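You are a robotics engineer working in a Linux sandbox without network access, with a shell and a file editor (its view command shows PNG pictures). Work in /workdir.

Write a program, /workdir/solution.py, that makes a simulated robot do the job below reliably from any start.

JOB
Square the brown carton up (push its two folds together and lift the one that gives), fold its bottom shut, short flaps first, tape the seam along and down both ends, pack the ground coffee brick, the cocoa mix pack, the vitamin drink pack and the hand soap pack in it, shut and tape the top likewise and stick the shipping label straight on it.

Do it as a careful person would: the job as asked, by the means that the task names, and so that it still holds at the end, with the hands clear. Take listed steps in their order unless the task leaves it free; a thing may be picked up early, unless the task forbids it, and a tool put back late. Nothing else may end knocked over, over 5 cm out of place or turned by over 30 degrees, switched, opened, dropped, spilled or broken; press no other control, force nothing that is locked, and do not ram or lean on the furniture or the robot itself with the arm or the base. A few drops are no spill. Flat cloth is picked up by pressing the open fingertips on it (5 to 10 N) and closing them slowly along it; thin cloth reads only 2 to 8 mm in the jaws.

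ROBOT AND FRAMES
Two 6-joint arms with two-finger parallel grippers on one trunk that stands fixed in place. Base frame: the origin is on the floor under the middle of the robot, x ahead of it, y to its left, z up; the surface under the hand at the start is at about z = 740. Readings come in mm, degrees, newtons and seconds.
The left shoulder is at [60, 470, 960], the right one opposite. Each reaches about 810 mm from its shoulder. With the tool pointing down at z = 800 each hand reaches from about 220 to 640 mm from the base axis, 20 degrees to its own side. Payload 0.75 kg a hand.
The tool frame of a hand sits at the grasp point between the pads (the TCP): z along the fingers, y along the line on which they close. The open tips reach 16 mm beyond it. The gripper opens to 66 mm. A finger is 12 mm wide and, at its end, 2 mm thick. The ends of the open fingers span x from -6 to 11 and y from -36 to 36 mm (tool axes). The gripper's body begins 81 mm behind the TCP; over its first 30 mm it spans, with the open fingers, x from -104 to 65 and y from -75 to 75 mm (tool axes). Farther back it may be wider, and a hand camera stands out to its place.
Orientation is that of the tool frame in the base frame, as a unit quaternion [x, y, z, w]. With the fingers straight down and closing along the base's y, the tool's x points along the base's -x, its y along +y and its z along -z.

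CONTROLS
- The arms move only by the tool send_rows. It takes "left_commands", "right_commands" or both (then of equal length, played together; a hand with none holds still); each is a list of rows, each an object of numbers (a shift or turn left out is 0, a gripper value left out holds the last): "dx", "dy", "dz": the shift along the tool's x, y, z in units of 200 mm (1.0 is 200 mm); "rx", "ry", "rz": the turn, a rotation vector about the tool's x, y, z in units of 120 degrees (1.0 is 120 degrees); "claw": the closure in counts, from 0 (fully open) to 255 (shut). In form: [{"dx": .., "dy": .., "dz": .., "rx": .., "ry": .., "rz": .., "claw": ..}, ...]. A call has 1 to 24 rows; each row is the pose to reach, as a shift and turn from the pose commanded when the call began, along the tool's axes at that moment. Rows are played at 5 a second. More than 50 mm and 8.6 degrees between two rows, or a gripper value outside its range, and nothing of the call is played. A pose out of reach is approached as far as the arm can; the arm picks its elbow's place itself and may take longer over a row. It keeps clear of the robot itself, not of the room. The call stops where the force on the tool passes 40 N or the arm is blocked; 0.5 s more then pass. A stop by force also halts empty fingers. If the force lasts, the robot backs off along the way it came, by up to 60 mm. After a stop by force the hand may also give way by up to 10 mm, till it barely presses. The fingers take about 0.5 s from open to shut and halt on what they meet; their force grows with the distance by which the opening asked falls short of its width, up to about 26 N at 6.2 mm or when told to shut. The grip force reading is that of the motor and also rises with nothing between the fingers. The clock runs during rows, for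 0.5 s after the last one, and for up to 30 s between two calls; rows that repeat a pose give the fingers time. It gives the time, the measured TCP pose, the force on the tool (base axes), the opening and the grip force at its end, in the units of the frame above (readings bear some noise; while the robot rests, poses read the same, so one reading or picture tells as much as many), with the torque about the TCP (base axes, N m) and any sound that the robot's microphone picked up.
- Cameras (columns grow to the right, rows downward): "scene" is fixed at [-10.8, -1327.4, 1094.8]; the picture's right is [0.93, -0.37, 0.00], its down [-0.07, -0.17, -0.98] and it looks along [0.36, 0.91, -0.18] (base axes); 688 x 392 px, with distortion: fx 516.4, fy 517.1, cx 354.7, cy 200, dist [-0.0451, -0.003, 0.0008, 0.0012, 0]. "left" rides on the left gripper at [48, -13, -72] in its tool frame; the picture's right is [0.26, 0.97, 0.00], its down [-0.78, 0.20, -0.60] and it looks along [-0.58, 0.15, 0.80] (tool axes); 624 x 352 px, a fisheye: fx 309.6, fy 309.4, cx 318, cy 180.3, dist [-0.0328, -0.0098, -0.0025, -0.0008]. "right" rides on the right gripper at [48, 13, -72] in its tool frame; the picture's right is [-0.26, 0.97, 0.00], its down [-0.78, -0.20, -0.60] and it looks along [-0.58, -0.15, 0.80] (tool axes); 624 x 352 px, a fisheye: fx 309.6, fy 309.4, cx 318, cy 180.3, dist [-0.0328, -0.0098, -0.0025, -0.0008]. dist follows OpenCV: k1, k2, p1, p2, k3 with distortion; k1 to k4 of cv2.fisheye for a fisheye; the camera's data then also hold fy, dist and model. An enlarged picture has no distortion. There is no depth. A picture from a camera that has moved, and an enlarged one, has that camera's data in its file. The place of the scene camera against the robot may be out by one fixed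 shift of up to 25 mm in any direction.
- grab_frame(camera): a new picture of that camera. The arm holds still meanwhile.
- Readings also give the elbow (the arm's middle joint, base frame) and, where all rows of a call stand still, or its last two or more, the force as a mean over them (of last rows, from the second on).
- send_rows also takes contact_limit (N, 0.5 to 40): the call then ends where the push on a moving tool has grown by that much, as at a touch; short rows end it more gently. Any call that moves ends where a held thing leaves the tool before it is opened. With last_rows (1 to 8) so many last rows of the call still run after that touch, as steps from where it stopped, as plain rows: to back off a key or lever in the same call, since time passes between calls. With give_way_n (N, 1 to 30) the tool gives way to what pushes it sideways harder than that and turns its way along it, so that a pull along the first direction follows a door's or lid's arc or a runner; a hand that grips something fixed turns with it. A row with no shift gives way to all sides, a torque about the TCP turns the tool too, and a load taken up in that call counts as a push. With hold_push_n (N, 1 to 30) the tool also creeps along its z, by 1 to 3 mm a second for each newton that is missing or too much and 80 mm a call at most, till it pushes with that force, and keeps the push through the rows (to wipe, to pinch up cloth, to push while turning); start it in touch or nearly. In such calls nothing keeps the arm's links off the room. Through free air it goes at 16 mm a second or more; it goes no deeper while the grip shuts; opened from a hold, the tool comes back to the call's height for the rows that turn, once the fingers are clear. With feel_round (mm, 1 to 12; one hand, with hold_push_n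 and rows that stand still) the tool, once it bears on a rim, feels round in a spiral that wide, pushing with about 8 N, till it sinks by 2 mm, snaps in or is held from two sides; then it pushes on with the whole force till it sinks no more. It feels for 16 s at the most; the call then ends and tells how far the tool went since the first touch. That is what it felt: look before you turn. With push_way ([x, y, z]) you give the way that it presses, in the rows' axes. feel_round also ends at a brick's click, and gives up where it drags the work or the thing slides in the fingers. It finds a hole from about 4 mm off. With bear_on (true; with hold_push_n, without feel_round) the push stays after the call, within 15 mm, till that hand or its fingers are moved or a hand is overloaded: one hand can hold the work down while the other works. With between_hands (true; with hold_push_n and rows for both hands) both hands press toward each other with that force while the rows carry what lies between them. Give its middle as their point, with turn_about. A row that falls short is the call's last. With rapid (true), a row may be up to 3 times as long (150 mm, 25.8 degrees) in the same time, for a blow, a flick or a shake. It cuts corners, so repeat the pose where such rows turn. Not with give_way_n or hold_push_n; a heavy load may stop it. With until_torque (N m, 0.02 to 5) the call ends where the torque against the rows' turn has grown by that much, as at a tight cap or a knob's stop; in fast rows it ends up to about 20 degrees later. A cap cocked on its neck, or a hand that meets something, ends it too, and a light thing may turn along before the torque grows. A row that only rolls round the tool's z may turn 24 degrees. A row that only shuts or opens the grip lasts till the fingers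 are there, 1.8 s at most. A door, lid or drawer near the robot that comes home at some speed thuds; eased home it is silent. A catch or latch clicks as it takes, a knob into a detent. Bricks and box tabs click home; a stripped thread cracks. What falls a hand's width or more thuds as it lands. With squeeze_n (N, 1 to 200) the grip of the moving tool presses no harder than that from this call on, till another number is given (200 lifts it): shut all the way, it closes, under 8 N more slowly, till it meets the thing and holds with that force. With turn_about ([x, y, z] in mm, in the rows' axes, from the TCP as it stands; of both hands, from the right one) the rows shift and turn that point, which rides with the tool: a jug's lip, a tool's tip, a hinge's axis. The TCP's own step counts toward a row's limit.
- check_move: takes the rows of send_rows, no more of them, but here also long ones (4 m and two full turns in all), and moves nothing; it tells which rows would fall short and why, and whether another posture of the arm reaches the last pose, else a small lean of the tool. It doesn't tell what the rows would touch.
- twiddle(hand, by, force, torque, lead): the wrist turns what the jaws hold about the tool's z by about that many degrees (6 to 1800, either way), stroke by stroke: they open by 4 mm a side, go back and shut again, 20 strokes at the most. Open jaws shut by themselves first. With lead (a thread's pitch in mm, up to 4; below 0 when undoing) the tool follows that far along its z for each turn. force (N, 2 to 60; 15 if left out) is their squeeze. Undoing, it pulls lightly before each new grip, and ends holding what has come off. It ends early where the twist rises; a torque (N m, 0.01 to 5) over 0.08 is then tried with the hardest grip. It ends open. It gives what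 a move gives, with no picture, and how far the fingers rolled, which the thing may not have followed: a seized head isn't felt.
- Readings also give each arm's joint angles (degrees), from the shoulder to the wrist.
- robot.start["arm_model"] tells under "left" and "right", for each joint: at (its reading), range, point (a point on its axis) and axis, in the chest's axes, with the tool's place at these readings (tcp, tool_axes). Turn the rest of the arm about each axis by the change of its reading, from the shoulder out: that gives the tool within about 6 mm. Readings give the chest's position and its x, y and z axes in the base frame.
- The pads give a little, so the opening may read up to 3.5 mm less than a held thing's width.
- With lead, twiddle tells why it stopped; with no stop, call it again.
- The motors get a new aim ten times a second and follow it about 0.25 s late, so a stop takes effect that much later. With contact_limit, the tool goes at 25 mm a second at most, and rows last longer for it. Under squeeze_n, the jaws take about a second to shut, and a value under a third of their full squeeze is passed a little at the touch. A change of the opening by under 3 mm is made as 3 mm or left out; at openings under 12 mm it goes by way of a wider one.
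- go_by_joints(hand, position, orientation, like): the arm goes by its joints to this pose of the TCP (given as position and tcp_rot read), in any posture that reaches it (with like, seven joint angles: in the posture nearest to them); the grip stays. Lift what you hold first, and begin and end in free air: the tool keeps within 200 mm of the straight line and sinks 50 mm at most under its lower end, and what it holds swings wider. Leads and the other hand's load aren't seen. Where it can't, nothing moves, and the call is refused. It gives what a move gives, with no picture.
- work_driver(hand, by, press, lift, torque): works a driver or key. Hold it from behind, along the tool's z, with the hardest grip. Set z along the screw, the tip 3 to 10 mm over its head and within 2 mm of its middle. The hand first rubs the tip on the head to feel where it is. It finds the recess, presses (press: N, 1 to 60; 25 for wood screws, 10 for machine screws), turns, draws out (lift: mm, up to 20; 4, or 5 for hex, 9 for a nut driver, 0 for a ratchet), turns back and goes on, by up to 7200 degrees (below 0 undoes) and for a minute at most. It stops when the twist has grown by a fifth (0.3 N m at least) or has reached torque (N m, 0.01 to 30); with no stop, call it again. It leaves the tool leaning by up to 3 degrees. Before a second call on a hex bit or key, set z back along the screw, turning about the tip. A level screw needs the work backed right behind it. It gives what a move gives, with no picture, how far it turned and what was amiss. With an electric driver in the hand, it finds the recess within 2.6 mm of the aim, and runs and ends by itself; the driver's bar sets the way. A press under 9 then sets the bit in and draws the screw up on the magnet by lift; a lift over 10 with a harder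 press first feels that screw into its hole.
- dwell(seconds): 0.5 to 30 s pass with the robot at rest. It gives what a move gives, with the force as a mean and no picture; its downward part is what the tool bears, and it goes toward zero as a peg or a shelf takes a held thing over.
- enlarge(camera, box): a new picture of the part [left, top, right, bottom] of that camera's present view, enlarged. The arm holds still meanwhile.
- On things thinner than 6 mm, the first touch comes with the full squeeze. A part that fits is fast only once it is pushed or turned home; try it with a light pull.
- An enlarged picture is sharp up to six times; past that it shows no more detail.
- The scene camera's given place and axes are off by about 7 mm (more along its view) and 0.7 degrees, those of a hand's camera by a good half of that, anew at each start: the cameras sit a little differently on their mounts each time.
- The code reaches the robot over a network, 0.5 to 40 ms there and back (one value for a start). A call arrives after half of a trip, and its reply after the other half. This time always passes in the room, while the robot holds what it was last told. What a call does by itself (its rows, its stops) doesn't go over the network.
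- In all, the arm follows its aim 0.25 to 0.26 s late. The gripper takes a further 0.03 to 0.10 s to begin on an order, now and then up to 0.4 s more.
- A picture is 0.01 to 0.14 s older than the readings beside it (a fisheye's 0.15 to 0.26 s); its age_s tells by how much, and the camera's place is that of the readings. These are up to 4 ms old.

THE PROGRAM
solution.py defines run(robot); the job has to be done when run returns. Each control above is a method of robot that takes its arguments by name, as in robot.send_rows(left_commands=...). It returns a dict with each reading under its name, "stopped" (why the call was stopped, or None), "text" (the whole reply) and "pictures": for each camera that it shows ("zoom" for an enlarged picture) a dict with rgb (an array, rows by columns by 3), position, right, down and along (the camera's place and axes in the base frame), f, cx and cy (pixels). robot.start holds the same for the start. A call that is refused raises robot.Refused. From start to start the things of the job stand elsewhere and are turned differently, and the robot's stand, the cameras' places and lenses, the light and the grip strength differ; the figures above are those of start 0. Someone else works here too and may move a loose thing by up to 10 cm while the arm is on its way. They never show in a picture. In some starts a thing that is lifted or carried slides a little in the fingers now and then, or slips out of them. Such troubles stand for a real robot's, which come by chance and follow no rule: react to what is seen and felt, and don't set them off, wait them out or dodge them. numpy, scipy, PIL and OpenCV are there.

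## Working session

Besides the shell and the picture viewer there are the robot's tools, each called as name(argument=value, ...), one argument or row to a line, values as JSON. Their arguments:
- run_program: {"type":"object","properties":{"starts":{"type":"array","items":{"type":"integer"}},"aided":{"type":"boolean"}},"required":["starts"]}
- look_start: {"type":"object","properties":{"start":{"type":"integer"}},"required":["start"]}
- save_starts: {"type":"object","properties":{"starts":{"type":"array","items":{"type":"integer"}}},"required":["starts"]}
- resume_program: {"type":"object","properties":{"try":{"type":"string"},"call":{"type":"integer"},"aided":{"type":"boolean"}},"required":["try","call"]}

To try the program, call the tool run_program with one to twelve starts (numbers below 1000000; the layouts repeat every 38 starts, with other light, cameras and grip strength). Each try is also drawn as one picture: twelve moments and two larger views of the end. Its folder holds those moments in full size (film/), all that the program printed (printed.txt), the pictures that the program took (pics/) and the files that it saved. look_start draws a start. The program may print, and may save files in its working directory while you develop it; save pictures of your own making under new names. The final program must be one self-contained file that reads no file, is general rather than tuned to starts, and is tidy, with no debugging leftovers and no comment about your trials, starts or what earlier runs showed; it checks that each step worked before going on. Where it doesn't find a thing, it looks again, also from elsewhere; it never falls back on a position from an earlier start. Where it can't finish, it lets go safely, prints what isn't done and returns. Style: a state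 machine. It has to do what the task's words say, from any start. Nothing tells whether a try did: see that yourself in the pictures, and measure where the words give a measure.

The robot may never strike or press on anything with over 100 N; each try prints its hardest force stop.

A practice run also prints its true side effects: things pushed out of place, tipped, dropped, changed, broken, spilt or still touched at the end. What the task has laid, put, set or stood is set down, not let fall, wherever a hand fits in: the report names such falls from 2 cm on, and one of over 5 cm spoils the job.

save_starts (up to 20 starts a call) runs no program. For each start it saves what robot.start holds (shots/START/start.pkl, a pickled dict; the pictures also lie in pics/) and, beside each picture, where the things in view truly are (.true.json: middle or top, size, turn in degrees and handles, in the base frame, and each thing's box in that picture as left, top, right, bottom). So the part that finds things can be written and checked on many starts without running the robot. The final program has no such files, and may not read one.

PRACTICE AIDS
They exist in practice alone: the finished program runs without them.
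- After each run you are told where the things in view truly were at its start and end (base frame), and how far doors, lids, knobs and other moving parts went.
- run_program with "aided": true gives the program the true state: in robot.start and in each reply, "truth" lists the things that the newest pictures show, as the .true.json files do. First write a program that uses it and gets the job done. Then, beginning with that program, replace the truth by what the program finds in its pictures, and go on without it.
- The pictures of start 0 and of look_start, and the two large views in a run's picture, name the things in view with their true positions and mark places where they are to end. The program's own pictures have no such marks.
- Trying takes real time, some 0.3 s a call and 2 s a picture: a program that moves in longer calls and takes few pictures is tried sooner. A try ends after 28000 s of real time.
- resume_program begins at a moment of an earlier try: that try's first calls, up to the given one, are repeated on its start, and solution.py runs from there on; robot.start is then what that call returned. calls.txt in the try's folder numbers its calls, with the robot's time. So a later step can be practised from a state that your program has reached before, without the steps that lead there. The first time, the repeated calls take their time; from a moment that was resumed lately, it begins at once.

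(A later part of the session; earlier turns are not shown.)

```bash
cd /workdir && cat src/d_sight.py
```

```text
# ---------------------------------------------------------------------------------------------
# Measuring in pictures
# ---------------------------------------------------------------------------------------------

def above(value, limit, softness):
    return np.clip(0.5 + (value - limit) / softness, 0, 1)


def chroma(rgb):
    logs = np.log(rgb + 4)
    return logs[..., 0] - logs[..., 1], logs[..., 1] - logs[..., 2]


def card_chroma(views):
    """The carton's colour as one camera shows it: the densest bright tan in its pictures."""
    rgb = np.concatenate([view.rgb for view in views])
    a, b = chroma(rgb)
    bright = (rgb[..., 0] > 110) & (rgb[..., 0] < 248)
    counts, a_bins, b_bins = np.histogram2d(a[bright], b[bright], (70, 90), ((0.05, 0.4), (0.15, 0.6)),
                                            weights=rgb[..., 1][bright] ** 2)
    i, j = np.unravel_index(cv2.GaussianBlur(counts, (0, 0), 1.5).argmax(), counts.shape)
    return a_bins[i] + 0.0025, b_bins[j] + 0.0025


def tint_map(rgb, card, tint):
    """How much each pixel has the named colour, 0 to 1. Colours are told relative to the carton's."""
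    a, b = chroma(rgb)
    burnt = rgb.min(2) > 235
    a, b, light = np.where(burnt, -0.21, a - card[0]), np.where(burnt, -0.31, b - card[1]), rgb.max(2)
    redness = a - 0.75 * b
    tests = {
        "card": lambda: (above(0.06, redness, 0.04), above(b, -0.11, 0.05), above(0.2, b, 0.1), above(a, -0.26, 0.1)),
        "wood": lambda: (above(redness, 0.06, 0.04), above(0.32, redness, 0.1), above(0.22, b, 0.1), above(b, -0.3, 0.1)),
        "yellow": lambda: (above(-0.15, redness, 0.06), above(b, 0.1, 0.1), above(0.2 * b - 0.05, a, 0.05), above(a, -0.35, 0.08)),
        "orange": lambda: (above(b, 0.11, 0.06), above(a, 0.2 * b - 0.05, 0.05), above(b + 0.15, a, 0.1)),
        "purple": lambda: (above(-0.5, b, 0.15), above(redness, 0.33, 0.1)),
        "green": lambda: (above(-0.36, a, 0.15), above(b, -0.3, 0.1)),
        "red": lambda: (above(redness, 0.5, 0.2), above(0.25, b, 0.1), above(b, -0.5, 0.1)),
        "white": lambda: (above(-0.19, b, 0.06), above(-0.12, a, 0.06), above(a, -0.36, 0.06), above(light, 160, 40)),
    }[tint]()
    result = np.prod(tests + (above(light, 30, 20),), axis=0).astype(np.float32)
    return result if tint in ("card", "wood", "red") else without_lettering(result)


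def without_lettering(shares):
    """Fills each patch of a tint up to its convex hull."""
    mask = cv2.morphologyEx((shares > 0.5).astype(np.uint8), cv2.MORPH_OPEN, np.ones((3, 3)))
    mask = cv2.morphologyEx(mask, cv2.MORPH_CLOSE, cv2.getStructuringElement(cv2.MORPH_ELLIPSE, (9, 9)))
    filled = np.zeros_like(shares)
    for patch in cv2.findContours(mask, cv2.RETR_EXTERNAL, cv2.CHAIN_APPROX_SIMPLE)[0]:
        cv2.fillConvexPoly(filled, cv2.convexHull(patch), 1)
    return np.maximum(shares, cv2.erode(filled, np.ones((3, 3))))


def sample(image, pixels):
    """The image's values at the pixels (columns, rows); zero outside of it."""
    shape, count = pixels.shape[:-1], pixels.size // 2
    grid = np.zeros((-(-max(count, 1) // 1000) * 1000, 2), np.float32)
    grid[:count] = np.clip(pixels.reshape(-1, 2), -9, 9999)
    values = cv2.remap(image, grid.reshape(-1, 1000, 2), None, cv2.INTER_LINEAR)
    return values.reshape(-1, *image.shape[2:])[:count].reshape(shape + image.shape[2:])


class View:
    """A picture of a hand's camera, with where the arms stood for it."""

    def __init__(self, picture, rig, side):
        self.arm, self.q = rig[side], rig[side].q.copy()
        self.rgb = cv2.GaussianBlur(picture["rgb"].astype(np.float32), (0, 0), 0.7)
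        self.focus, self.middle = vec(picture["f"], picture["fy"]), vec(picture["cx"], picture["cy"])
        self.distortion = np.r_[picture["dist"][::-1], 1]
        self.jitter = np.zeros(6)
        self.tints = {}
        self.free = self.free_pixels(rig)

    def camera(self, errors=None, jitter=None):
        jitter = self.jitter if jitter is None else jitter
        errors = self.arm.errors if errors is None else errors
        return camera_pose(self.arm.side, self.q, errors) @ pose(jitter[:3], turn_matrix(jitter[3:]))

    def eye(self):
        return self.camera()[:3, 3]

    def project(self, points, camera=None):
        camera = self.camera() if camera is None else camera
        local = (points - camera[:3, 3]) @ camera[:3, :3]
        radius = np.hypot(local[..., 0], local[..., 1]) + 1e-9
        angle = np.minimum(np.arctan2(radius, local[..., 2]), 1.4)
        return self.middle + self.focus * local[..., :2] * (angle * np.polyval(self.distortion, angle**2) / radius)[..., None]

    def rays(self, pixels):
        flat = (pixels - self.middle) / self.focus
        radius = np.linalg.norm(flat, axis=-1) + 1e-9
        angle = np.minimum(radius, 1.2)
        for _ in range(8):
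            angle = np.minimum(radius / np.polyval(self.distortion, angle**2), 1.4)
        local = np.concatenate([flat * (np.sin(angle) / radius)[..., None], np.cos(angle)[..., None]], -1)
        return local @ self.camera()[:3, :3].T

    def free_pixels(self, rig):
        """1 where the picture shows neither the robot nor the lens's rim."""
        height, width = self.rgb.shape[:2]
        grid = np.stack(np.meshgrid(np.arange(2, width, 4), np.arange(2, height, 4)), -1).astype(float)
        opening = max(self.arm.width, 0)
        screens = finger_boxes(self.arm.tool(), opening, 2) + rig[other(self.arm.side)].boxes()
        covered = hidden(self.eye(), self.eye() + 500 * self.rays(grid).reshape(-1, 3), screens).reshape(grid.shape[:2])
        covered |= np.linalg.norm(grid - self.middle, axis=-1) > 303
        covered = cv2.dilate(covered.astype(np.uint8), np.ones((3, 3)))
        return cv2.resize(1 - covered, (width, height), interpolation=cv2.INTER_NEAREST).astype(np.float32)

    def tint(self, name):
        if name not in self.tints:
            self.tints[name] = tint_map(self.rgb, self.arm.card, name)
        return self.tints[name]

    def sees(self, points, screens=()):
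        return (sample(self.free, self.project(points)) > 0.99) & ~hidden(self.eye(), points, screens)


def contour(piece, eye, spacing):
    """Points on a part's outline as the eye sees it, with the outline's direction, in the part's frame."""
    half, local = piece.half, at(inv(piece.place), eye)
    if piece.kind == "disc":
        angles = np.linspace(0, 2 * np.pi, max(12, int(2 * np.pi * half[0] / spacing)), endpoint=False)
        ring = np.column_stack([np.cos(angles), np.sin(angles), 0 * angles])
        return ring * half[0] + Z * half[2] * np.sign(local[2]), np.cross(Z, ring)
    points, ways, thin = [], [], int(np.argmin(half))
    for k in range(3):
        i, j = (k + 1) % 3, (k + 2) % 3
        count = max(1, round(2 * half[k] / spacing))
        for si, sj in ((1, 1), (1, -1), (-1, 1), (-1, -1)):
            if piece.kind == "solid":
                shown = (si * local[i] > half[i]) != (sj * local[j] > half[j])
            else:
                shown = k != thin and (si if thin == i else sj) * local[thin] > 0
            if shown:
                edge = np.zeros((count, 3))
                edge[:, i], edge[:, j] = si * half[i], sj * half[j]
                edge[:, k] = ((np.arange(count) + 0.5) / count * 2 - 1) * half[k]
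                points.append(edge)
                ways.append(np.tile(np.eye(3)[k], (count, 1)))
    return (np.concatenate(points), np.concatenate(ways)) if points else (np.zeros((0, 3)), np.zeros((0, 3)))


class Outline:
    """The visible outline of one thing in one view, as points that are tied to its parts."""

    def __init__(self, view, thing, screens, spacing=9):
        self.view, self.thing = view, thing
        camera, parts = view.camera(), thing.parts(thing.values)
        eye = camera[:3, 3]
        found = [(i, *contour(p, eye, max(3, spacing * norm(p.place[:3, 3] - eye) / 310)))
                 for i, p in enumerate(parts) if p.kind]
        self.owner = np.concatenate([np.full(len(points), i) for i, points, _ in found])
        self.local = np.concatenate([points for _, points, _ in found])
        places = np.array([p.place for p in parts])[self.owner]
        points = self.points(parts)
        ways = np.einsum("nij,nj->ni", places[:, :3, :3], np.concatenate([ways for _, _, ways in found]))
        outward = np.cross(ways, points - eye)
        outward /= np.linalg.norm(outward, axis=1, keepdims=True) + 1e-9
        outward *= np.where(((points - places[:, :3, 3]) * outward).sum(1) < 0, -1, 1)[:, None]
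        own = [(p.place, p.half) for p in parts if p.kind != "disc"]
        keep = view.sees(points + 0.7 * outward, own + list(screens)) & (np.linalg.norm(points - eye, axis=1) < 650)
        self.owner, self.local, self.outward = self.owner[keep], self.local[keep], outward[keep]
        points, ways = points[keep], ways[keep]
        tinted = [(p.place, p.half) for p in parts if p.kind]
        self.outer = ~hidden(eye, eye + 9 * (points + 5 * self.outward - eye), tinted)
        self.pixels = view.project(points, camera)
        along = view.project(points + ways, camera) - self.pixels
        along /= np.linalg.norm(along, axis=1, keepdims=True) + 1e-9
        self.normals = np.column_stack([-along[:, 1], along[:, 0]])
        flip = ((view.project(points + self.outward, camera) - self.pixels) * self.normals).sum(1) < 0
        self.normals[flip] *= -1

    def points(self, parts):
        places = np.array([p.place for p in parts])[self.owner]
        return np.einsum("nij,nj->ni", places[:, :3, :3], self.local) + places[:, :3, 3]

    def edges(self, radius, plain):
        """For each point, how far outward the picture's edge lies (pixels), and whether one was found.

        An edge is a change of colour where the thing's tint ends; plain is the weight of other changes.
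        """
        step = 0.5 if radius < 8 else 1.0
        side = round(3 / step)
        offsets = step * np.arange(-round(radius / step) - side, round(radius / step) + side + 1)
        grid = self.pixels[:, None] + offsets[:, None] * self.normals[:, None]
        along = (self.normals[:, ::-1] * (1, -1))[:, None]
        colours = sum(sample(self.view.rgb, grid + k * along) for k in (-1.5, 0, 1.5)) / 3
        tints = np.cumsum(sample(self.view.tint(self.thing.tint), grid), 1)
        free = sample(self.view.free, grid) > 0.99
        count = len(offsets) - 2 * side

        def moved(array, by):
            return array[:, side + by:side + by + count]

        near = max(1, round(0.5 / step))
        change = np.linalg.norm(moved(colours, near) - moved(colours, -near), axis=2) / (2 * near * step)
        change /= moved(colours, 0).mean(2) + 30
        ending = (moved(tints, -1) - moved(tints, -side) - moved(tints, side - 1) + moved(tints, 0)) / (side - 1)
        window = 1 - 0.5 * (offsets[side:-side] / radius) ** 2
        score = np.sqrt(change) * (plain + np.maximum(ending, 0)) * window * (moved(free, -side) & moved(free, side))
        rows, best = np.arange(len(score)), score.argmax(1)
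        found = (score[rows, best] > 0.05) & (change[rows, best] > 0.025) & (best > 0) & (best < count - 1)
        for _ in range(2):
            best = np.clip(best, 1, count - 2)
            best = best - 1 + np.column_stack([change[rows, best + k] for k in (-1, 0, 1)]).argmax(1)
        best = np.clip(best, 1, count - 2)
        a, b, c = (change[rows, best + k] for k in (-1, 0, 1))
        return offsets[side + best] + step * np.clip(0.5 * (a - c) / np.minimum(a - 2 * b + c, -1e-9), -1, 1), found


ERROR_DOUBT = np.r_[[2.5] * 6, [15] * 3, [3.5] * 3, [0.45] * 3]
JITTER_DOUBT = vec(0.4, 0.4, 0.4, 0.08, 0.08, 0.08)


def fit(views, things, radii, screens=(), calibrate=False, plain=0.0):
    """Moves the things, and with calibrate the arms' errors too, till their outlines lie on the pictures' edges.

    Returns, for each thing, how many points of its silhouette lie on an edge and how many are in view.
    """
    arms = list(dict.fromkeys(view.arm for view in views)) if calibrate else []
    blocks = [(thing, "values", thing.values.copy(), thing.doubt()) for thing in things]
    blocks += [(arm, "errors", np.zeros(15), ERROR_DOUBT) for arm in arms]
    blocks += [(view, "jitter", np.zeros(6), JITTER_DOUBT) for view in views]
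    ends = np.cumsum([len(block[2]) for block in blocks])
    columns = {block[0]: np.arange(end - len(block[2]), end) for block, end in zip(blocks, ends)}
    expected, doubt = (np.concatenate([block[i] for block in blocks]) for i in (2, 3))
    support = {}
    for radius in radii:
        now = np.concatenate([getattr(owner, name) for owner, name, _, _ in blocks])
        variants = {thing: [thing.parts(thing.values + 0.02 * e) for e in np.vstack([0 * thing.values, np.eye(len(thing.values))])]
                    for thing in things}
        slopes, misses, support = [], [], {thing: np.zeros(2, int) for thing in things}
        for view in views:
            camera = view.camera()
            cameras = [(columns[view][i], view.camera(jitter=view.jitter + 0.02 * e)) for i, e in enumerate(np.eye(6))]
            if calibrate:
                cameras += [(columns[view.arm][i], view.camera(view.arm.errors + 0.02 * e)) for i, e in enumerate(np.eye(15))]
            for thing in things:
                others = [(p.place, p.half) for o in things if o is not thing for p in variants[o][0]]
                outline = Outline(view, thing, others + list(screens))
                if len(outline.pixels) < 4:
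                    continue
                offsets, found = outline.edges(radius, plain)
                support[thing] += (outline.outer & found & (np.abs(offsets) < 1.5)).sum(), outline.outer.sum()
                points = outline.points(variants[thing][0])
                moves = [(column, view.project(points, moved)) for column, moved in cameras]
                moves += [(column, view.project(outline.points(parts), camera))
                          for column, parts in zip(columns[thing], variants[thing][1:])]
                slope = np.zeros((len(points), len(now)))
                for column, pixels in moves:
                    slope[:, column] = ((pixels - outline.pixels) * outline.normals).sum(1) / 0.02
                slopes.append(slope[found] * doubt)
                misses.append(offsets[found])
        if not slopes:
            break
        A, b, noise = np.concatenate(slopes), np.concatenate(misses), max(0.7, radius / 4)
        back = (expected - now) / np.maximum(doubt, 1e-9)
        change, weights = np.zeros(len(now)), np.ones(len(b))
        for widen in (3, 2, 1, 1, 1):
            weights = 1 / (1 + ((b - A @ change) / (noise * widen)) ** 2) / (2 * noise) ** 2
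            change = np.linalg.solve(A.T @ (A * weights[:, None]) + np.eye(len(now)), A.T @ (weights * b) + back)
        for owner, name, _, _ in blocks:
            setattr(owner, name, (now + change * doubt)[columns[owner]])
    return support


Area = namedtuple("Area", "x y step")
WHOLE_TABLE = Area(np.arange(120, 860, 4.0), np.arange(-900, 760, 4.0), 4.0)


def area_round(place, radius, step=3.0):
    return Area(*(np.arange(middle - radius, middle + radius, step) for middle in place[:2]), step)


def cells_of(area, height):
    return np.stack(np.meshgrid(area.x, area.y, [height], indexing="ij"), -1)[:, :, 0]


def top_view(views, tint, height, area, screens=()):
    """A map of the level plane at this height: how much each cell has the tint, and by how many views it is seen."""
    points = cells_of(area, height).reshape(-1, 3)
    total, count = np.zeros((2, len(points)))
    for view in views:
        near = np.flatnonzero(np.linalg.norm(points - view.eye(), axis=1) < 2.6 * (view.eye()[2] - height))
        near = near[view.sees(points[near], screens)]
        total[near] += sample(view.tint(tint), view.project(points[near]))
        count[near] += 1
    return (total / np.maximum(count, 1)).reshape(len(area.x), -1), count.reshape(len(area.x), -1)


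def find(thing, views, area, taken=()):
    """Puts the thing where its footprint best matches the views from above. Returns the match, up to 1.

    Its middle is not looked for in the boxes that are taken.
    """
    shares, count = top_view(views, thing.tint, thing.top, area)
    shares *= np.minimum(count, 2) / min(2, len(views))
    allowed = np.all([distances(cells_of(area, TABLE + 10), *b) > 0 for b in taken], 0)
    tinted = [p for p in thing.parts(np.r_[0, 0, 0, thing.values[3:]]) if p.kind]
    corners = skin([(p.place, p.half) for p in tinted], 500)
    middle = np.r_[(corners.min(0) + corners.max(0))[:2] / 2, 0]
    cells = int(np.linalg.norm((corners - middle)[:, :2], axis=1).max() / area.step) + 6
    grid = cells_of(Area(*[np.arange(-cells, cells + 1) * area.step] * 2, area.step), 0)
    best = -1
    for yaw in range(0, thing.period, 5):
        inside = np.zeros(grid.shape[:2], np.uint8)
        for p in tinted:
            local = (grid @ rot(Z, yaw) + middle + p.place[2, 3] * Z - p.place[:3, 3]) @ p.place[:3, :3]
            inside |= np.hypot(local[..., 0], local[..., 1]) < p.half[0] if p.kind == "disc" else \
                (np.abs(local) < p.half + 1).all(-1)
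        ring = cv2.dilate(inside, np.ones((9, 9))) - inside
        match = cv2.filter2D(shares, -1, inside / inside.sum() - 0.8 * ring / ring.sum(), borderType=cv2.BORDER_CONSTANT)
        match = np.where(allowed, match, -1)
        if match.max() > best:
            best = match.max()
            i, j = np.unravel_index(match.argmax(), match.shape)
            thing.values = np.r_[vec(area.x[i], area.y[j]) - (rot(Z, yaw) @ middle)[:2], yaw, thing.values[3:]]
    return best


def slit_darkness(carton, views):
    """How much darker a flat carton is where the slits between its upper flaps should be, than beside them."""
    along = Carton.WIDTH - Carton.LENGTH / 2 + np.arange(-12, 12.1, 1.0)
    across = np.r_[-118:-58:4, 60:120:4]
    points = at(carton.frame(), np.stack(np.meshgrid(along, across, [10], indexing="ij"), -1).reshape(-1, 3))
    dips = [0]
    for view in views:
        seen = view.sees(points).reshape(len(along), -1).all(0)
        if seen.sum() > 5:
            profile = sample(view.rgb, view.project(points)).mean(1).reshape(len(along), -1)[:, seen].mean(1)
            dips.append(1 - profile.min() / np.median(profile))
    return np.mean(dips)


def table_limits(views):
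    """The table's near and left edges, and boxes for the leaflet that stands at its back."""
    area = WHOLE_TABLE
    wood, count = top_view(views, "wood", TABLE, area)

    def edge(profile, places, low, high, otherwise):
        steps = np.convolve(profile, np.r_[[0.2] * 5, [-0.2] * 5], "same") * ((places > low) & (places < high))
        return places[steps.argmax()] if steps.max() > 0.25 else otherwise

    middle, beside = np.abs(area.y + 100) < 350, np.abs(area.x - 480) < 180
    near = edge(np.percentile(wood[:, middle], 60, axis=1), area.x, 150, 340, 200)
    left = edge(-np.percentile(wood[beside], 60, axis=0), area.y, 180, 700, 450)
    last = np.array([area.x[(column > 0.2) & (area.x < 830)].max(initial=0) for column in wood.T])
    blocked = (last > 520) & (last < 800) & (area.y > -700) & (area.y < left - 50) & (count[area.x < 830][-1] > 0)
    leaflet = [box(pose((last[band][blocked[band]].min(), area.y[band].mean(), TABLE), rot(Y, 25)), (0, 150), span(100), (0, 330))
               for band in np.array_split(np.arange(len(last)), len(last) // 20) if blocked[band].sum() > 4]
    return near, left, leaflet
```

```bash
cd /workdir && cat src/f_job.py src/g_plan.py
```

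```text
# ---------------------------------------------------------------------------------------------
# What the robot knows of its workplace, and how it looks about
# ---------------------------------------------------------------------------------------------

# Joint angles (left, right) from which the hands' cameras look over the table, with well varied wrists.
SURVEY = (((14, 10, 110, 46, 37, 152), (49, 36, 64, 8, 73, 136)),
          ((52, 35, 67, -8, 71, 103), (-11, 9, 111, 36, 55, 132)),
          ((43, 41, 59, 29, 96, -8), (-38, 27, 99, 50, 107, 11)),
          ((2, -16, 147, 71, 57, -27), (42, 7, 109, 37, 50, 17)),
          ((74, 34, 81, -67, 93, -102), (47, 19, 104, -58, 92, -82)),
          ((65, 17, 97, -53, 23, -106), (37, -33, 160, -86, 37, -17)),
          ((17, 37, 65, 64, 102, 57), (36, 30, 73, 37, 82, 0)),
          ((15, 5, 85, 0, 85, 15), (-8, 0, 85, 0, 80, -8)))
FITS = 0.45     # the share of a silhouette that has to lie on edges
REST = vec(12, 0, 88, 0, 88, 12)
FURNITURE = [box(np.eye(4), (-400, 1500), (-1500, 1500), (TABLE - 200, TABLE)),     # the table
             box(np.eye(4), (-400, 182), (-700, 700), (775, 835))]                  # the robot's own platform


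class Workplace:
    """The things on the table, and the means to get about between them and to measure them."""

    def __init__(self, robot):
        self.rig = Rig(robot)
        self.carton, self.gun, self.feeder = Carton(), Gun(), Feeder()
        self.packs = [Pack("ground coffee brick", "yellow", (100, 52, 40)), Pack("cocoa mix pack", "purple", (95, 52, 36)),
                      Pack("vitamin drink pack", "orange", (85, 45, 30)), Pack("hand soap pack", "green", (70, 45, 30))]
        self.near_edge = self.left_edge = None
        self.leaflet, self.seen = [], set()

    def things(self):
        return [self.carton, self.gun, self.feeder] + self.packs

    def obstacles(self, *ignored):
        carried = [arm.held.name for arm in self.rig.arms.values() if arm.held]
        return FURNITURE + self.leaflet + [b for thing in self.things() for b in thing.boxes()
                                           if thing in self.seen and thing not in ignored and thing.name not in carried]

    def approach(self, side, ways, opening=None, step=36):
        """Travels to the beginning of the handiest of some ways, and returns that way."""
        options = [(*found, way) for way in ways if (found := self.rig[side].posture_for(way))]
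        trouble = Trouble(f"the {side} arm cannot reach {ways[0][-1][:3, 3].round() if ways else 'its work'}")
        for _, q, way in sorted(options, key=lambda option: option[0])[:4]:
            try:
                self.rig.travel(side, q, self.obstacles(), opening, step)
                return way
            except Stopped:
                raise
            except Trouble as failure:
                trouble = failure
        raise trouble

    def rest(self, *sides):
        for side in sides:
            self.rig.travel(side, REST, self.obstacles())

    def gaze(self, side, target, offsets):
        """Brings a hand's camera to one of the offsets from a target, looking at it."""
        points, obstacles = skin(self.rig[side].body(OPEN), 40), self.obstacles() + self.rig[other(side)].boxes()
        tools = [pose(target + offset, aim(-offset, rot(Z, roll) @ X) @ rot(X, -14)) @ inv(nominal_mount(side))
                 for offset in offsets for roll in range(0, 360, 30)]
        self.approach(side, [[M] for M in tools if clearance(at(M, points), obstacles, 30) > 25], OPEN)

    def look(self, *sides):
        self.rig.call("dwell", seconds=0.5)
        return [View(self.rig.picture(side), self.rig, side) for side in sides]

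    def measure(self, thing, views, radii=(12, 7, 4, 3), **options):
        """Fits a thing to the views. Returns the share of its silhouette that lies on their edges."""
        screens = [b for o in self.things() if o.name != thing.name and o in self.seen for b in o.boxes()]
        on_edges, in_view = fit(views, [thing], radii, screens, **options).get(thing, (0, 0))
        self.support = on_edges, in_view #DEV
        return on_edges / max(in_view, 25)

    def locate(self, thing, side):
        """Looks for a thing that lies on the table: where it was last seen, then from higher up and round about."""
        last, middle = thing.values.copy(), thing.middle()
        height = 300 if thing is self.carton else 220
        for aside, more in ((0 * X, 0), (0 * X, 110), (110 * Y, 60), (-110 * Y, 60), (-110 * X, 60), (110 * X, 60)):
            target = middle + aside
            home = toward_shoulder(side, target)
            self.gaze(side, target, [(height + more) * unit(Z + slant * home) for slant in (0.15, 0.5, 0.9)])
            views = self.look(side)
            match = find(thing, views, area_round(target, 340 if thing is self.carton else 260), self.backdrop())
            if abs(wrap(thing.values[2] - last[2])) > 90 and thing.period == 180:
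                thing.values = thing.reversed().values
            if match > 0.4 and self.measure(thing, views) > FITS:
                self.seen.add(thing)
                return
            thing.values = last.copy()
        raise Trouble(f"the {thing.name} is not to be seen")

    def inspect(self, side, guesses=()):
        """Measures the opened carton's place and folds. Guesses are other shapes that it may have."""
        carton, last = self.carton, self.carton.values.copy()
        for height, slant in ((250, 0.5), (320, 0.3), (220, 0.9)):
            target = carton.mouth()[:3, 3] * (1, 1, 0) + min(carton.mouth()[2, 3], TABLE + 130) * Z
            home = toward_shoulder(side, target)
            self.gaze(side, target, [height * (Z + slant * rot(Z, aside) @ home) for aside in (0, 25, -25)])
            views, twins = self.look(side), [carton.changed(last)] + [guess.changed(guess.values) for guess in guesses]
            share, twin = max(((self.measure(twin, views, (30, 20, 12, 7, 4, 3), plain=0.15), twin) for twin in twins),
                              key=lambda result: result[0])
            if share > FITS:
                carton.values, carton.stance = twin.values, twin.stance
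                return
        raise Trouble("the carton is not to be seen as it should be")

    def backdrop(self):
        return self.leaflet + [box(pose((740, 0, TABLE)), (0, 500), span(2000), span(100))]

    def survey(self):
        """Finds everything, and learns the errors of the arms and cameras from how the views agree."""
        rig, carton, views = self.rig, self.carton, []
        for postures in SURVEY:
            rig.swing({side: [vec(*q)] for side, q in zip(SIDES, postures)})
            views += self.look(*SIDES)
        for side in SIDES:
            rig[side].card = card_chroma([view for view in views if view.arm.side == side])
        if find(carton, views, WHOLE_TABLE) < 0.3:
            raise Trouble("the carton is not to be seen")
        fit(views, [carton], (40, 30, 20, 12, 7, 4), calibrate=True)
        carton.values = max((carton, carton.reversed()), key=lambda twin: slit_darkness(twin, views)).values
        self.near_edge, self.left_edge, self.leaflet = table_limits(views)
        self.seen, taken = {carton}, self.backdrop()
        for thing in self.things()[1:]:
            if find(thing, views, WHOLE_TABLE, taken) > 0.25:
                self.seen.add(thing)
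                taken += grown(thing.boxes(), 15)
        self.feeder.values[2] = wrap(self.feeder.values[2], 180)
        fit(views, [thing for thing in self.things() if thing in self.seen - {self.gun}], (12, 8, 5, 3, 3), calibrate=True)
        for thing in self.things():
            side = RIGHT if thing is self.gun else LEFT
            if thing not in self.seen:
                thing.values[:2] = SHOULDER[side][:2] + (400, -200 if side == LEFT else -100)
            if thing not in self.seen or thing is self.gun:
                self.locate(thing, side)


# ---------------------------------------------------------------------------------------------
# Where on the table each piece of work is done
# ---------------------------------------------------------------------------------------------

def squaring_ways(carton):
    return [(LEFT, fixed_fold_stop(carton, wall)) for wall in (2, 90)] + \
           [(RIGHT, rising_fold_push(carton, wall)) for wall in (2, 60, 100, 135)]


def closing_ways(carton):
    ways = [(side, long_flap_pinch(carton, side, angle)) for side in SIDES for angle in (0, -75)]
    ways += [(RIGHT, short_flap_pinch(carton, flap, 8)) for flap in (Carton.FAR, Carton.NEAR)]
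    ways += [(side, long_flap_push(carton, side, 90)) for side in SIDES]
    ways += [(LEFT, short_flaps_hold(carton)[-1]), (LEFT, seam_span(carton, 3)), (LEFT, side_hold(carton, 3))]
    return ways + [(RIGHT, gun_at(carton, *place) @ GUN_GRIP) for place in ((125, 13, 85), (-135, -50, 34))]


def footprint(carton, margin=0):
    """A box round a lying carton's outline or a standing carton's walls."""
    x = (-110, 260) if carton.lies() else span(228)
    y = span(254 if carton.lies() else 158)
    return box(carton.frame(), (x[0] - margin, x[1] + margin), (y[0] - margin, y[1] + margin), (0, 60))


class Planner(Workplace):
    """Chooses the spots for the work, and where the packs wait meanwhile."""

    def __init__(self, robot):
        super().__init__(robot)
        self.squaring_spot = self.closing_spot = self.packing_spot = None

    def fixtures(self):
        return FURNITURE[1:] + self.leaflet + self.feeder.boxes() + self.gun.boxes()

    def awkwardness(self, ways, shapes, room=30):
        """By how many mm the hands have to stretch, and they or the carton's shapes come too near to what stands fast."""
        fixtures, hand = self.fixtures(), skin(hand_boxes(np.eye(4), SHUT), 60)
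        stretch = sum(max(0, reach(side, M) - 545) for side, M in ways)
        cramp = sum(max(0, 20 - clearance(at(M, hand), fixtures, 20)) for _, M in ways)
        return stretch + 2 * cramp + 3 * sum(max(0, room - clearance(skin([shape], 30), fixtures, room)) for shape in shapes)

    def overhang(self, carton, margin):
        return max(0, self.near_edge + margin - skin([footprint(carton)], 500)[:, 0].min())

    def choose_spots(self):
        def best(preferred, xs, ys, yaws, cost):
            return min((vec(*spot) for spot in itertools.product(xs, ys, yaws)),
                       key=lambda spot: cost(spot) + 0.15 * norm((spot - preferred) * (1, 1, 3)))

        def for_squaring(spot):
            carton = self.carton.moved(spot, "flat")
            leaning = box(carton.frame(), (-190, -110), span(254), (45, 110))
            return self.awkwardness(squaring_ways(carton), [footprint(carton), leaning]) + self.overhang(carton, -50)

        def for_closing(spot):
            tall, low = (self.carton.moved(spot, stance, 90, [0] * 4) for stance in ("upturned", "upright"))
            roller = box(low.frame(), (110, 160), span(60), (30, 100))
            return self.awkwardness(closing_ways(tall) + closing_ways(low), [footprint(low), roller]) / 2 + \
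                3 * self.overhang(low, 5)

        self.squaring_spot = best((370, -125, -90), range(320, 410, 15), range(-155, -90, 15), (-100, -90, -80), for_squaring)
        self.closing_spot = best((375, -65, -18), range(330, 410, 15), range(-140, -40, 15), (-32, -25, -18, -11), for_closing)

    def slide_plan(self):
        """The places of the flat carton on its way to the squaring spot; it is turned where there is room for that."""
        carton, goal = self.carton, self.carton.moved(self.squaring_spot)
        yaw, turn = carton.values[2], wrap(goal.values[2] - carton.values[2])
        if abs(turn) < 9:
            return [carton, carton.centred(goal.middle(), yaw)]

        def plan(middle):
            return [carton] + [carton.centred(middle, yaw + share * turn) for share in np.linspace(0, 1, 2 + int(abs(turn) / 15))]

        def cost(middle):
            presses = [(side, top_press(side, middle + SIGN[side] * 95 * Y, 32)) for side in SIDES]
            return self.awkwardness(presses, [footprint(stage) for stage in plan(middle)[1:]], 25) + \
                0.05 * norm(middle - goal.middle()) + max(0, self.near_edge + 90 - middle[0])

        return plan(min((vec(x, y, TABLE) for x in range(310, 450, 15) for y in range(-275, -150, 15)), key=cost)) + [goal]

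    def work_zones(self):
        """Boxes in which no pack may lie."""
        stages = [stage.frame() for stage in self.slide_plan()]
        zones = [footprint(self.carton.moved((*M[:2, 3], yaw_of(M))), 22) for M in dense(stages, 50, 15)[1:]]
        M = flat_pose(*self.squaring_spot)
        zones += [box(M, (-185, -110), span(290), (0, 60)), box(M, (-300, -110), span(110), (0, 60))]
        return zones + [footprint(self.carton.moved(self.closing_spot, "upright"), 75)]

    def gaps(self, pack, spots, *groups):
        """For each group of boxes, how far from them the pack would lie at each spot; last, how far within the table."""
        outline = skin(pack.boxes(vec(0, 0, 0)), 35)
        outline = outline[outline[:, 2] == outline[:, 2].max()]
        turned = {yaw: outline @ rot(Z, yaw).T for yaw in set(spots[:, 2])}
        points = np.array([turned[yaw] + (x, y, 0) for x, y, yaw in spots])
        edges = np.minimum(points[..., 0].min(1) - self.near_edge, self.left_edge - points[..., 1].max(1))
        return [np.min([distances(points, *b).min(1) for b in boxes], 0) for boxes in groups] + [edges]

    def neighbours(self, pack):
        return [b for thing in self.packs + [self.carton] if thing is not pack for b in thing.boxes()]

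    def spot_costs(self, pack, spots):
        """How bad the spots are for a pack that the left hand is to take later."""
        neighbours, fixtures, edges = self.gaps(pack, spots, self.neighbours(pack), self.fixtures())
        stretch = np.linalg.norm(spots[:, :2] - SHOULDER[LEFT][:2], axis=1)
        lacks = np.array([22 - edges, 26 - neighbours, 60 - fixtures, stretch - 520, 260 - stretch])
        return np.where((edges > 2) & (neighbours > 10), (4, 3, 2, 1, 1) @ np.maximum(lacks, 0), math.inf)

    def parking_places(self, pack):
        """Places (x, y, yaw) outside of the work zones, the best first."""
        spots = np.array(list(itertools.product(np.arange(self.near_edge + 35, 690, 15.0),
                                                np.arange(60, self.left_edge - 30, 15.0), range(0, 180, 30))))
        room = self.gaps(pack, spots, self.work_zones())[0]
        costs = self.spot_costs(pack, spots) - 0.3 * np.minimum(room, 110) + 20 * np.maximum(-room, 0)
        return [spots[i] for i in np.argsort(costs)[:25] if costs[i] < math.inf]

    def pose_cost(self, side, M, opening, *ignored):
        """How awkward it is for a hand to come down to this pose; infinite where it cannot."""
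        found = self.rig[side].posture_for([backed(M, 50), M]) if reach(side, M) < 585 else None
        room = found and clearance(at(M, skin(hand_boxes(np.eye(4), opening), 12)), self.obstacles(*ignored)[1:], 25)
        return found[0] + 4 * (25 - room) if found and room > 2 else math.inf

    def grip_cost(self, pack, spot, grip):
        return self.pose_cost(LEFT, pack.frame(spot) @ grip, pack.opening(), pack)

    def next_to_park(self, waiting):
        """The pack, grip and place for the handiest move out of the work zones; None if there is none."""
        takes = [(self.grip_cost(pack, pack.values, grip) + abs(lean) + abs(offset), pack, grip)
                 for pack in waiting for flip in (0, 180) for lean in (0, 18, -18, 30, -35) for offset in (0, 14, -14)
                 for grip in [pack_grip(pack, flip, lean, offset)]]
        places = {}
        for cost, pack, grip in sorted(takes, key=lambda take: take[0])[:12]:
            if cost < math.inf:
                if pack not in places:
                    places[pack] = self.parking_places(pack)
                puts = [(self.grip_cost(pack, spot, grip) + 4 * rank, spot)
                        for rank, place in enumerate(places[pack]) for spot in (place, place + (0, 0, 180))]
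                cost, spot = min(puts, key=lambda put: put[0], default=(math.inf, None))
                if cost < math.inf:
                    return pack, grip, spot
        return None

    def nudge_plan(self, pack):
        """The hand and way that slide a pack, by its top, to where the left hand can take it better."""
        steps = np.array([length * rot(Z, angle)[:, 0] for angle in range(0, 360, 20) for length in (45, 80, 115, 150)])
        costs = self.spot_costs(pack, pack.values + steps) + 0.2 * np.linalg.norm(steps, axis=1)
        for share in (0.25, 0.5, 0.75):
            costs[self.gaps(pack, pack.values + share * steps, self.neighbours(pack) + self.fixtures())[0] < 6] = math.inf
        for i in np.argsort(costs)[:12]:
            point, options = at(pack.frame(), pack.size[2] * Z) - 8 * unit(steps[i]), []
            for side, lean, azimuth in itertools.product(SIDES, (15, 35), (0, -50, 50, -100, 100)):
                M = top_press(side, point, lean, azimuth)
                way = [M, shift(M, steps[i])]
                options.append((sum(self.pose_cost(side, M, SHUT, pack) for M in way), side, way))
            cost, side, way = min(options, key=lambda option: option[0])
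            if cost + costs[i] < math.inf:
                return side, way
        raise Trouble(f"no hand can get at the {pack.name}")
```

```bash
cd /workdir && cat src/h_skills.py src/i_job.py
```

```text
# ---------------------------------------------------------------------------------------------
# Handling
# ---------------------------------------------------------------------------------------------

PACK_SQUEEZE, FULL_SQUEEZE = 12, 200


class Worker(Planner):
    """The pieces of handwork that the job is made of."""

    def withdraw(self, sides, back=25, up=30, step=15):
        """Takes hands off what they touch."""
        for side in sides:
            self.rig[side].exert()
        self.rig.move({side: self.reachable(side, shift(backed(self.rig[side].goal(), back), up * Z)) for side in sides}, step)

    def reachable(self, side, M):
        """M, or, if the arm would be stretched there, a pose that is nearer to the shoulder."""
        return shift(M, max(0, reach(side, M) - 585) * 1.1 * toward_shoulder(side, M[:3, 3]))

    def drag(self, options, force):
        """Presses the shut fingers on something and slides it along, each hand by the handiest of its ways."""
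        rig = self.rig
        ways = {side: self.approach(side, [[shift(way[0], 25 * Z)] + way for way in options[side]], SHUT)[1:]
                for side in options}
        rig.settle(*ways)
        rig.move({side: way[0] for side, way in ways.items()}, 9)
        for side in ways:
            rig[side].exert(-force * Z, EDGE)
        rig.stay(ways)
        rig.move({side: way[1:] for side, way in ways.items()}, 13)
        self.withdraw(ways, 0, 35)

    def nudge(self, pack):
        side, way = self.nudge_plan(pack)
        self.rest(other(side))
        self.drag({side: [way]}, 6)
        pack.values[:2] += (way[1] - way[0])[:2, 3]
        if side == RIGHT:
            self.rest(RIGHT)

    def take(self, pack, grip):
        """Picks a pack up with the left hand. Returns False if it no longer lies where it was seen."""
        rig, arm, last = self.rig, self.rig[LEFT], pack.values.copy()
        self.approach(LEFT, [[backed(pack.frame() @ grip, 50), pack.frame() @ grip]], pack.opening())
        if self.measure(pack, self.look(LEFT), (14, 8, 4, 3)) < FITS or norm(pack.values - last) > 12:
            pack.values = last
            return False
        M = pack.frame() @ grip
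        rig.move({LEFT: backed(M, 27)}, 15)
        rig.settle(LEFT)
        rig.move({LEFT: M}, 9)
        rig.grip(LEFT, SHUT, squeeze_n=PACK_SQUEEZE)
        if not pack.size[1] - 6 < arm.width < pack.size[1] + 3:
            raise Trouble(f"the {pack.name} is not in the jaws")
        arm.held = Held(pack, arm)
        arm.held.centre()
        rig.move({LEFT: self.reachable(LEFT, shift(M, 55 * Z))}, 14)
        return True

    def set_down(self, pack, M, height=55):
        """Lowers the pack in the left hand till its frame is at M, and lets go of it."""
        rig, arm = self.rig, self.rig[LEFT]
        hand = arm.held.hand_for(M)
        self.approach(LEFT, [[shift(hand, height * Z), hand]], step=28)
        rig.settle(LEFT)
        if self.measure(arm.held, self.look(LEFT), (12, 7, 4, 3)) < FITS:
            arm.held.values[:] = 0
        hand = arm.held.hand_for(M)
        rig.move({LEFT: shift(hand, 15 * Z)}, 15)
        rig.settle(LEFT)
        rig.move({LEFT: shift(hand, -Z)}, 6)
        self.release(pack, pack.opening())

    def release(self, thing, opening):
        arm = self.rig[RIGHT if thing is self.gun else LEFT]
        M = arm.held.frame()
        thing.values = vec(*M[:2, 3], yaw_of(M))
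        self.rig.grip(arm.side, opening, 3, squeeze_n=FULL_SQUEEZE)
        arm.held = None
        self.withdraw([arm.side], 50, 0)

    def meet_folds(self, wall, higher):
        """Brings the fingertips to the lying carton's two folds. At a flat one, the table tells the height."""
        rig, carton = self.rig, self.carton

        def hands(gap, height=0.0):
            return {LEFT: shift(fixed_fold_stop(carton, wall, gap), height * Z),
                    RIGHT: shift(rising_fold_push(carton, wall, gap), height * Z)}

        for side in SIDES:
            later = [M for hand, M in squaring_ways(carton) if hand == side]
            self.approach(side, [[hands(16, 30)[side], hands(0)[side]] + later[1:]], SHUT)
        rig.move(hands(10, 7), 12)
        rig.settle(*SIDES)
        if carton.stance == "flat":
            for side in SIDES:
                rig[side].exert(-3 * Z, EDGE)
            rig.move({LEFT: hands(6)[LEFT], RIGHT: hands(6, -4.5)[RIGHT]}, 4)
            higher += rig[RIGHT].lag()[2] - 1.5
            rig[RIGHT].exert()
            rig.move({RIGHT: hands(5, higher)[RIGHT]}, 3)
            rig.settle(RIGHT, within=0.8, along=Z)
        rig.move({LEFT: hands(0)[LEFT], RIGHT: hands(0, higher)[RIGHT]}, 3)

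    def push_open(self, first):
        """Pushes the folds together and lifts the one that gives, till the walls stand upright."""
        rig, carton = self.rig, self.carton

        def squeeze(wall, share=1.0):
            push = share * np.interp(wall, (7, 14, 25, 45, 90), (16, 13, 9, 5, 3)) * carton.frame()[:3, 0]
            rig[LEFT].exert(push - np.interp(wall, (25, 62), (3, 0)) * Z, EDGE)
            rig[RIGHT].exert(-push - np.interp(wall, (45, 90), (0, 8)) * Z, EDGE)

        def apart():
            return norm(at(rig[LEFT].tool(), EDGE) - at(rig[RIGHT].tool(), EDGE))

        def go(*walls, step=7):
            rig.move({LEFT: [fixed_fold_stop(carton, wall) for wall in walls],
                      RIGHT: [rising_fold_push(carton, wall) for wall in walls]}, step)

        for share in (0.5, 1):
            squeeze(first, share)
            rig.stay(SIDES, 2)
        before = apart()
        for wall in (wall for wall in (7, 14, 25, 35, 45, 54, 62, 69, 75, 83, 90) if wall > first + 3):
            squeeze(wall)
            go(wall)
            if wall == 35 and first < 10 and apart() > before - 7:
                go(20, 4, step=12)
                raise Trouble("the carton did not open")
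        carton.stance, carton.values[Carton.WALL] = "tube", 90

    def lean_over(self):
        """Leans the walls over as far as they go, so that they spring back to about square."""
        rig, carton = self.rig, self.carton
        rig[LEFT].exert()
        rig[RIGHT].exert(-10 * Z - 2 * carton.frame()[:3, 0], EDGE)
        rig.move({LEFT: fixed_fold_stop(carton, 90, 35), RIGHT: rising_fold_push(carton, 96)}, 12)
        self.rest(LEFT)
        rig.move({RIGHT: [rising_fold_push(carton, wall) for wall in (105, 115, 125, 137)]}, 11)
        rig[RIGHT].exert(-4 * Z, EDGE)
        rig.move({RIGHT: [rising_fold_push(carton, wall) for wall in (125, 112, 100, 90)]}, 11)
        rig[RIGHT].exert()
        rig.move({RIGHT: [shift(rising_fold_push(carton, 85, gap), up * Z) for gap, up in ((3, 4), (14, 14), (30, 45))]}, 7)
        carton.values[Carton.WALL] = 84

    def pinch(self, poses):
        """Shuts the jaws on flaps, and moves the hands to where the flaps lie flat in the jaws."""
        self.rig.stay(poses, 2, dict.fromkeys(poses, SHUT), squeeze_n=FULL_SQUEEZE)
        self.rig.move(poses, 7)
        for side in poses:
            if not 0.8 < self.rig[side].width < 8:
                raise Trouble(f"the {side} hand has no flap in its jaws")

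    def quarter_turn(self):
        """Lifts the lying tube by its upper bottom flap, and stands it on its top flaps."""
        rig, carton, arm = self.rig, self.carton, self.rig[RIGHT]
        standing = carton.moved(self.closing_spot, "upturned", flaps=(0, 0, 0, -8))
        pinches = [[flap_pinch(carton, Carton.LEFT_FLAP, angle, -20, 54 * Z, leant(-X, lean, -X)) for angle in (0, -20)]
                   for lean in (20, 10, 30)]
        way = self.approach(RIGHT, [[shift(backed(M, 48), 8 * Z), backed(M, 30), M, bent, shift(bent, 65 * Z)]
                                    for M, bent in pinches], 50)
        end = standing.flap(Carton.RIGHT_FLAP, -10) @ inv(carton.flap(Carton.LEFT_FLAP, -20)) @ way[3]
        rig.move({RIGHT: way[1:3]}, 12)
        self.pinch({RIGHT: way[3]})
        arm.held = Held(standing, arm)
        arm.held.taken = inv(end) @ standing.frame()
        rig.move({RIGHT: way[4]}, 12)
        self.approach(RIGHT, [[shift(end, 45 * Z), end]], step=24)
        rig.settle(RIGHT)
        rig.move({RIGHT: [shift(end, 15 * Z), shift(end, -2 * Z)]}, 7)
        carton.stance, carton.values = standing.stance, standing.values
        rig.grip(RIGHT, 44, 3)
        arm.held = None
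        self.withdraw([RIGHT], 60, 0)

    def spread_at(self, spot):
        """Takes the standing carton by both long flaps, draws it to a spot, trues it up and spreads those flaps."""
        rig, carton = self.rig, self.carton
        stages = [carton.moved(carton.values[:3] + share * (spot - carton.values[:3])) for share in np.linspace(0, 1, 5)]
        stages += [carton.moved(spot, wall=wall) for wall in (90 + 10 * np.sign(90 - carton.values[Carton.WALL]), 90)]
        ways = {}
        for side in SIDES:
            angle = min(carton.values[Carton.LONG_FLAP[side]], -14)
            ways[side] = [long_flap_pinch(carton, side)] + [long_flap_pinch(stage, side, angle) for stage in stages]
            ways[side] += [long_flap_pinch(stages[-1], side, spread) for spread in (-45, -60, -75, -55, -36)]
            self.approach(side, [[backed(ways[side][0], 50)] + ways[side]], 44)
        rig.settle(*SIDES)
        rig.move({side: way[0] for side, way in ways.items()}, 12)
        self.pinch({side: way[1] for side, way in ways.items()})
        rig.move({side: way[2:] for side, way in ways.items()}, 12)
        carton.values = np.r_[spot, 90, carton.values[Carton.FAR:Carton.LEFT_FLAP], -35, -35]
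        rig.stay(SIDES, 3, dict.fromkeys(SIDES, 40))
        self.withdraw(SIDES, 55, 0)

    def fold_short(self, flap):
        """Bends a short flap inward in the jaws, then presses it well past level so that it stays low."""
        rig, carton, arm = self.rig, self.carton, self.rig[RIGHT]
        first = max(carton.values[flap], 8)
        start = short_flap_pinch(carton, flap, carton.values[flap])
        bends = [short_flap_pinch(carton, flap, angle) for angle in np.linspace(first, 57, 4)]
        releases = [short_flap_press(carton, flap, 59, 57, opening) for opening in (20, 20, 42, 42, 64, 64)]
        presses = [short_flap_press(carton, flap, bend, lean, 64)[0]
                   for bend, lean in ((70, 50), (80, 38), (92, 25), (110, 10), (122, 5), (100, 5), (90, 5))]
        leaves = [shift(presses[-2], 10 * Z), shift(presses[-1], 105 * Z)]
        self.approach(RIGHT, [[backed(start, 45), start] + bends + presses], 60)
        rig.move({RIGHT: start}, 12)
        self.pinch({RIGHT: bends[0]})
        rig.move({RIGHT: bends[1:]}, 8)
        arm.exert(-3 * Z, releases[-1][1])
        rig.play({RIGHT: arm.follow([M for M, _ in releases], arm.goal_q)}, {RIGHT: [20, 20, 42, 42, 64, 64]})
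        rig.move({RIGHT: presses[:-2]}, 7)
        arm.exert()
        rig.move({RIGHT: leaves}, 15)
        carton.values[flap] = 75

    def fold_long(self, side):
        """Pushes a long flap down from outside, and keeps it down."""
        rig, carton, flap = self.rig, self.carton, Carton.LONG_FLAP[side]
        outward = SIGN[side] * carton.mouth()[:3, 1]
        way = [long_flap_push(carton, side, angle) for angle in np.linspace(carton.values[flap] - 6, 90, 9)]
        self.approach(side, [[shift(way[0], 30 * outward)] + way], SHUT)
        rig.move({side: way[:-3]}, 8)
        rig[side].exert(-4 * Z - 3 * outward, END)
        rig.move({side: way[-3:-1]}, 6)
        rig[side].exert(-9 * Z, END)
        rig.move({side: way[-1]}, 5)
        carton.values[flap] = 90

    def hold_shorts(self):
        rig, carton = self.rig, self.carton
        way = self.approach(LEFT, [short_flaps_hold(carton)], OPEN)
        rig.move({LEFT: way[1]}, 14)
        for force, M in ((4, way[2]), (8, way[3])):
            rig[LEFT].exert(-force * Z, END)
            rig.move({LEFT: M}, 6)
        carton.values[[Carton.FAR, Carton.NEAR]] = 95

    def span_seam(self):
        """The left hand takes over holding both long flaps down."""
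        rig, carton = self.rig, self.carton
        rig[LEFT].exert()
        rig.move({LEFT: shift(rig[LEFT].goal(), 15 * carton.mouth()[:3, 1] + 75 * Z)}, 12)
        carton.values[Carton.LEFT_FLAP] = 50
        way = self.approach(LEFT, [[seam_span(carton, height) for height in (75, 55, 3)]], OPEN)
        rig.move({LEFT: way[1]}, 12)
        rig[LEFT].exert(-10 * Z, END)
        rig.move({LEFT: way[2]}, 7)
        carton.values[Carton.LEFT_FLAP] = 90
        rig[RIGHT].exert()
        rig.move({RIGHT: shift(rig[RIGHT].goal(), -70 * carton.mouth()[:3, 1] + 70 * Z)}, 18)


# ---------------------------------------------------------------------------------------------
# The state machine
# ---------------------------------------------------------------------------------------------

class State(Enum):
    LOOK_ROUND = auto()
    MAKE_ROOM = auto()
    SLIDE_CARTON = auto()
    SQUARE_UP = auto()
    STAND_UP = auto()
    SET_RIGHT = auto()
    FOLD_SHORT_FLAPS = auto()
    FOLD_LONG_FLAPS = auto()
    FETCH_GUN = auto()
    DONE = auto()


class Job(Worker):
    """Each state has a method of its name, which returns the next state."""

    def __init__(self, robot):
        super().__init__(robot)
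        self.state, self.visits = State.LOOK_ROUND, Counter()

    def run(self):
        while self.state is not State.DONE:
            self.visits[self.state] += 1
            self.state = self.step()

    def step(self):
        return getattr(self, self.state.name.lower())()

    def look_round(self):
        for side in SIDES:
            self.rig.wake(side)
        self.survey()
        self.choose_spots()
        self.rest(RIGHT)
        return State.MAKE_ROOM

    def make_room(self):
        zones = self.work_zones()
        waiting = [pack for pack in self.packs if clearance(skin(pack.boxes(), 15), zones) < -6]
        if not waiting:
            self.rest(LEFT)
            return State.SLIDE_CARTON
        move = self.next_to_park(waiting)
        if move is None:
            self.nudge(waiting[0])
            self.locate(waiting[0], LEFT)
        elif self.take(*move[:2]):
            self.set_down(move[0], move[0].frame(move[2]))
        else:
            self.locate(move[0], LEFT)
        return State.MAKE_ROOM

    def slide_carton(self):
        carton = self.carton
        self.locate(carton, RIGHT)
        stages = self.slide_plan()
        middle = carton.middle()
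        if len(stages) == 2 and norm(stages[1].values[:2] - carton.values[:2]) < 15:
            return State.SQUARE_UP
        if len(stages) == 2 or norm(stages[1].middle() - middle) > 35:
            self.drag({RIGHT: drag_ways(RIGHT, [at(stage.frame(), (10, 0, 8)) for stage in stages[:2]])}, 8)
            carton.values = stages[1].values
        else:
            stages = stages[:-1][:6]
            across = rot(Z, -wrap(stages[-1].values[2] - carton.values[2]) / 2) @ Y
            points = {side: at(inv(carton.frame()), (middle + SIGN[side] * 95 * across) * (1, 1, 0) + (TABLE + 8) * Z)
                      for side in SIDES}
            self.drag({side: drag_ways(side, [at(stage.frame(), points[side]) for stage in stages]) for side in SIDES}, 8)
            carton.values = stages[-1].values
            self.rest(LEFT)
        return State.SLIDE_CARTON

    def square_up(self):
        carton = self.carton
        wall = 2 if carton.stance == "flat" else carton.values[Carton.WALL]
        self.meet_folds(wall, (0, -1, 1)[(self.visits[self.state] - 1) % 3])
        self.push_open(wall)
        self.lean_over()
        self.inspect(RIGHT, [carton.moved(carton.values[:3], "tube", wall) for wall in (55, 28)] +
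                     [carton.moved(carton.values[:3], "flat", 2)])
        return State.STAND_UP if carton.values[Carton.WALL] > 68 else State.SQUARE_UP

    def stand_up(self):
        self.quarter_turn()
        return State.SET_RIGHT

    def set_right(self):
        self.inspect(RIGHT)
        self.spread_at(self.closing_spot)
        self.rest(LEFT)
        return State.FOLD_SHORT_FLAPS

    def fold_short_flaps(self):
        self.inspect(RIGHT)
        for flap in (Carton.FAR, Carton.NEAR):
            if self.carton.values[flap] < 50:
                self.fold_short(flap)
                return State.FOLD_SHORT_FLAPS
        return State.FOLD_LONG_FLAPS

    def fold_long_flaps(self):
        self.rest(RIGHT)
        self.hold_shorts()
        self.fold_long(RIGHT)
        self.withdraw([LEFT], 90, 15)
        self.fold_long(LEFT)
        self.span_seam()
        return State.FETCH_GUN

    def fetch_gun(self):
        self.inspect(RIGHT)
        return State.DONE
```

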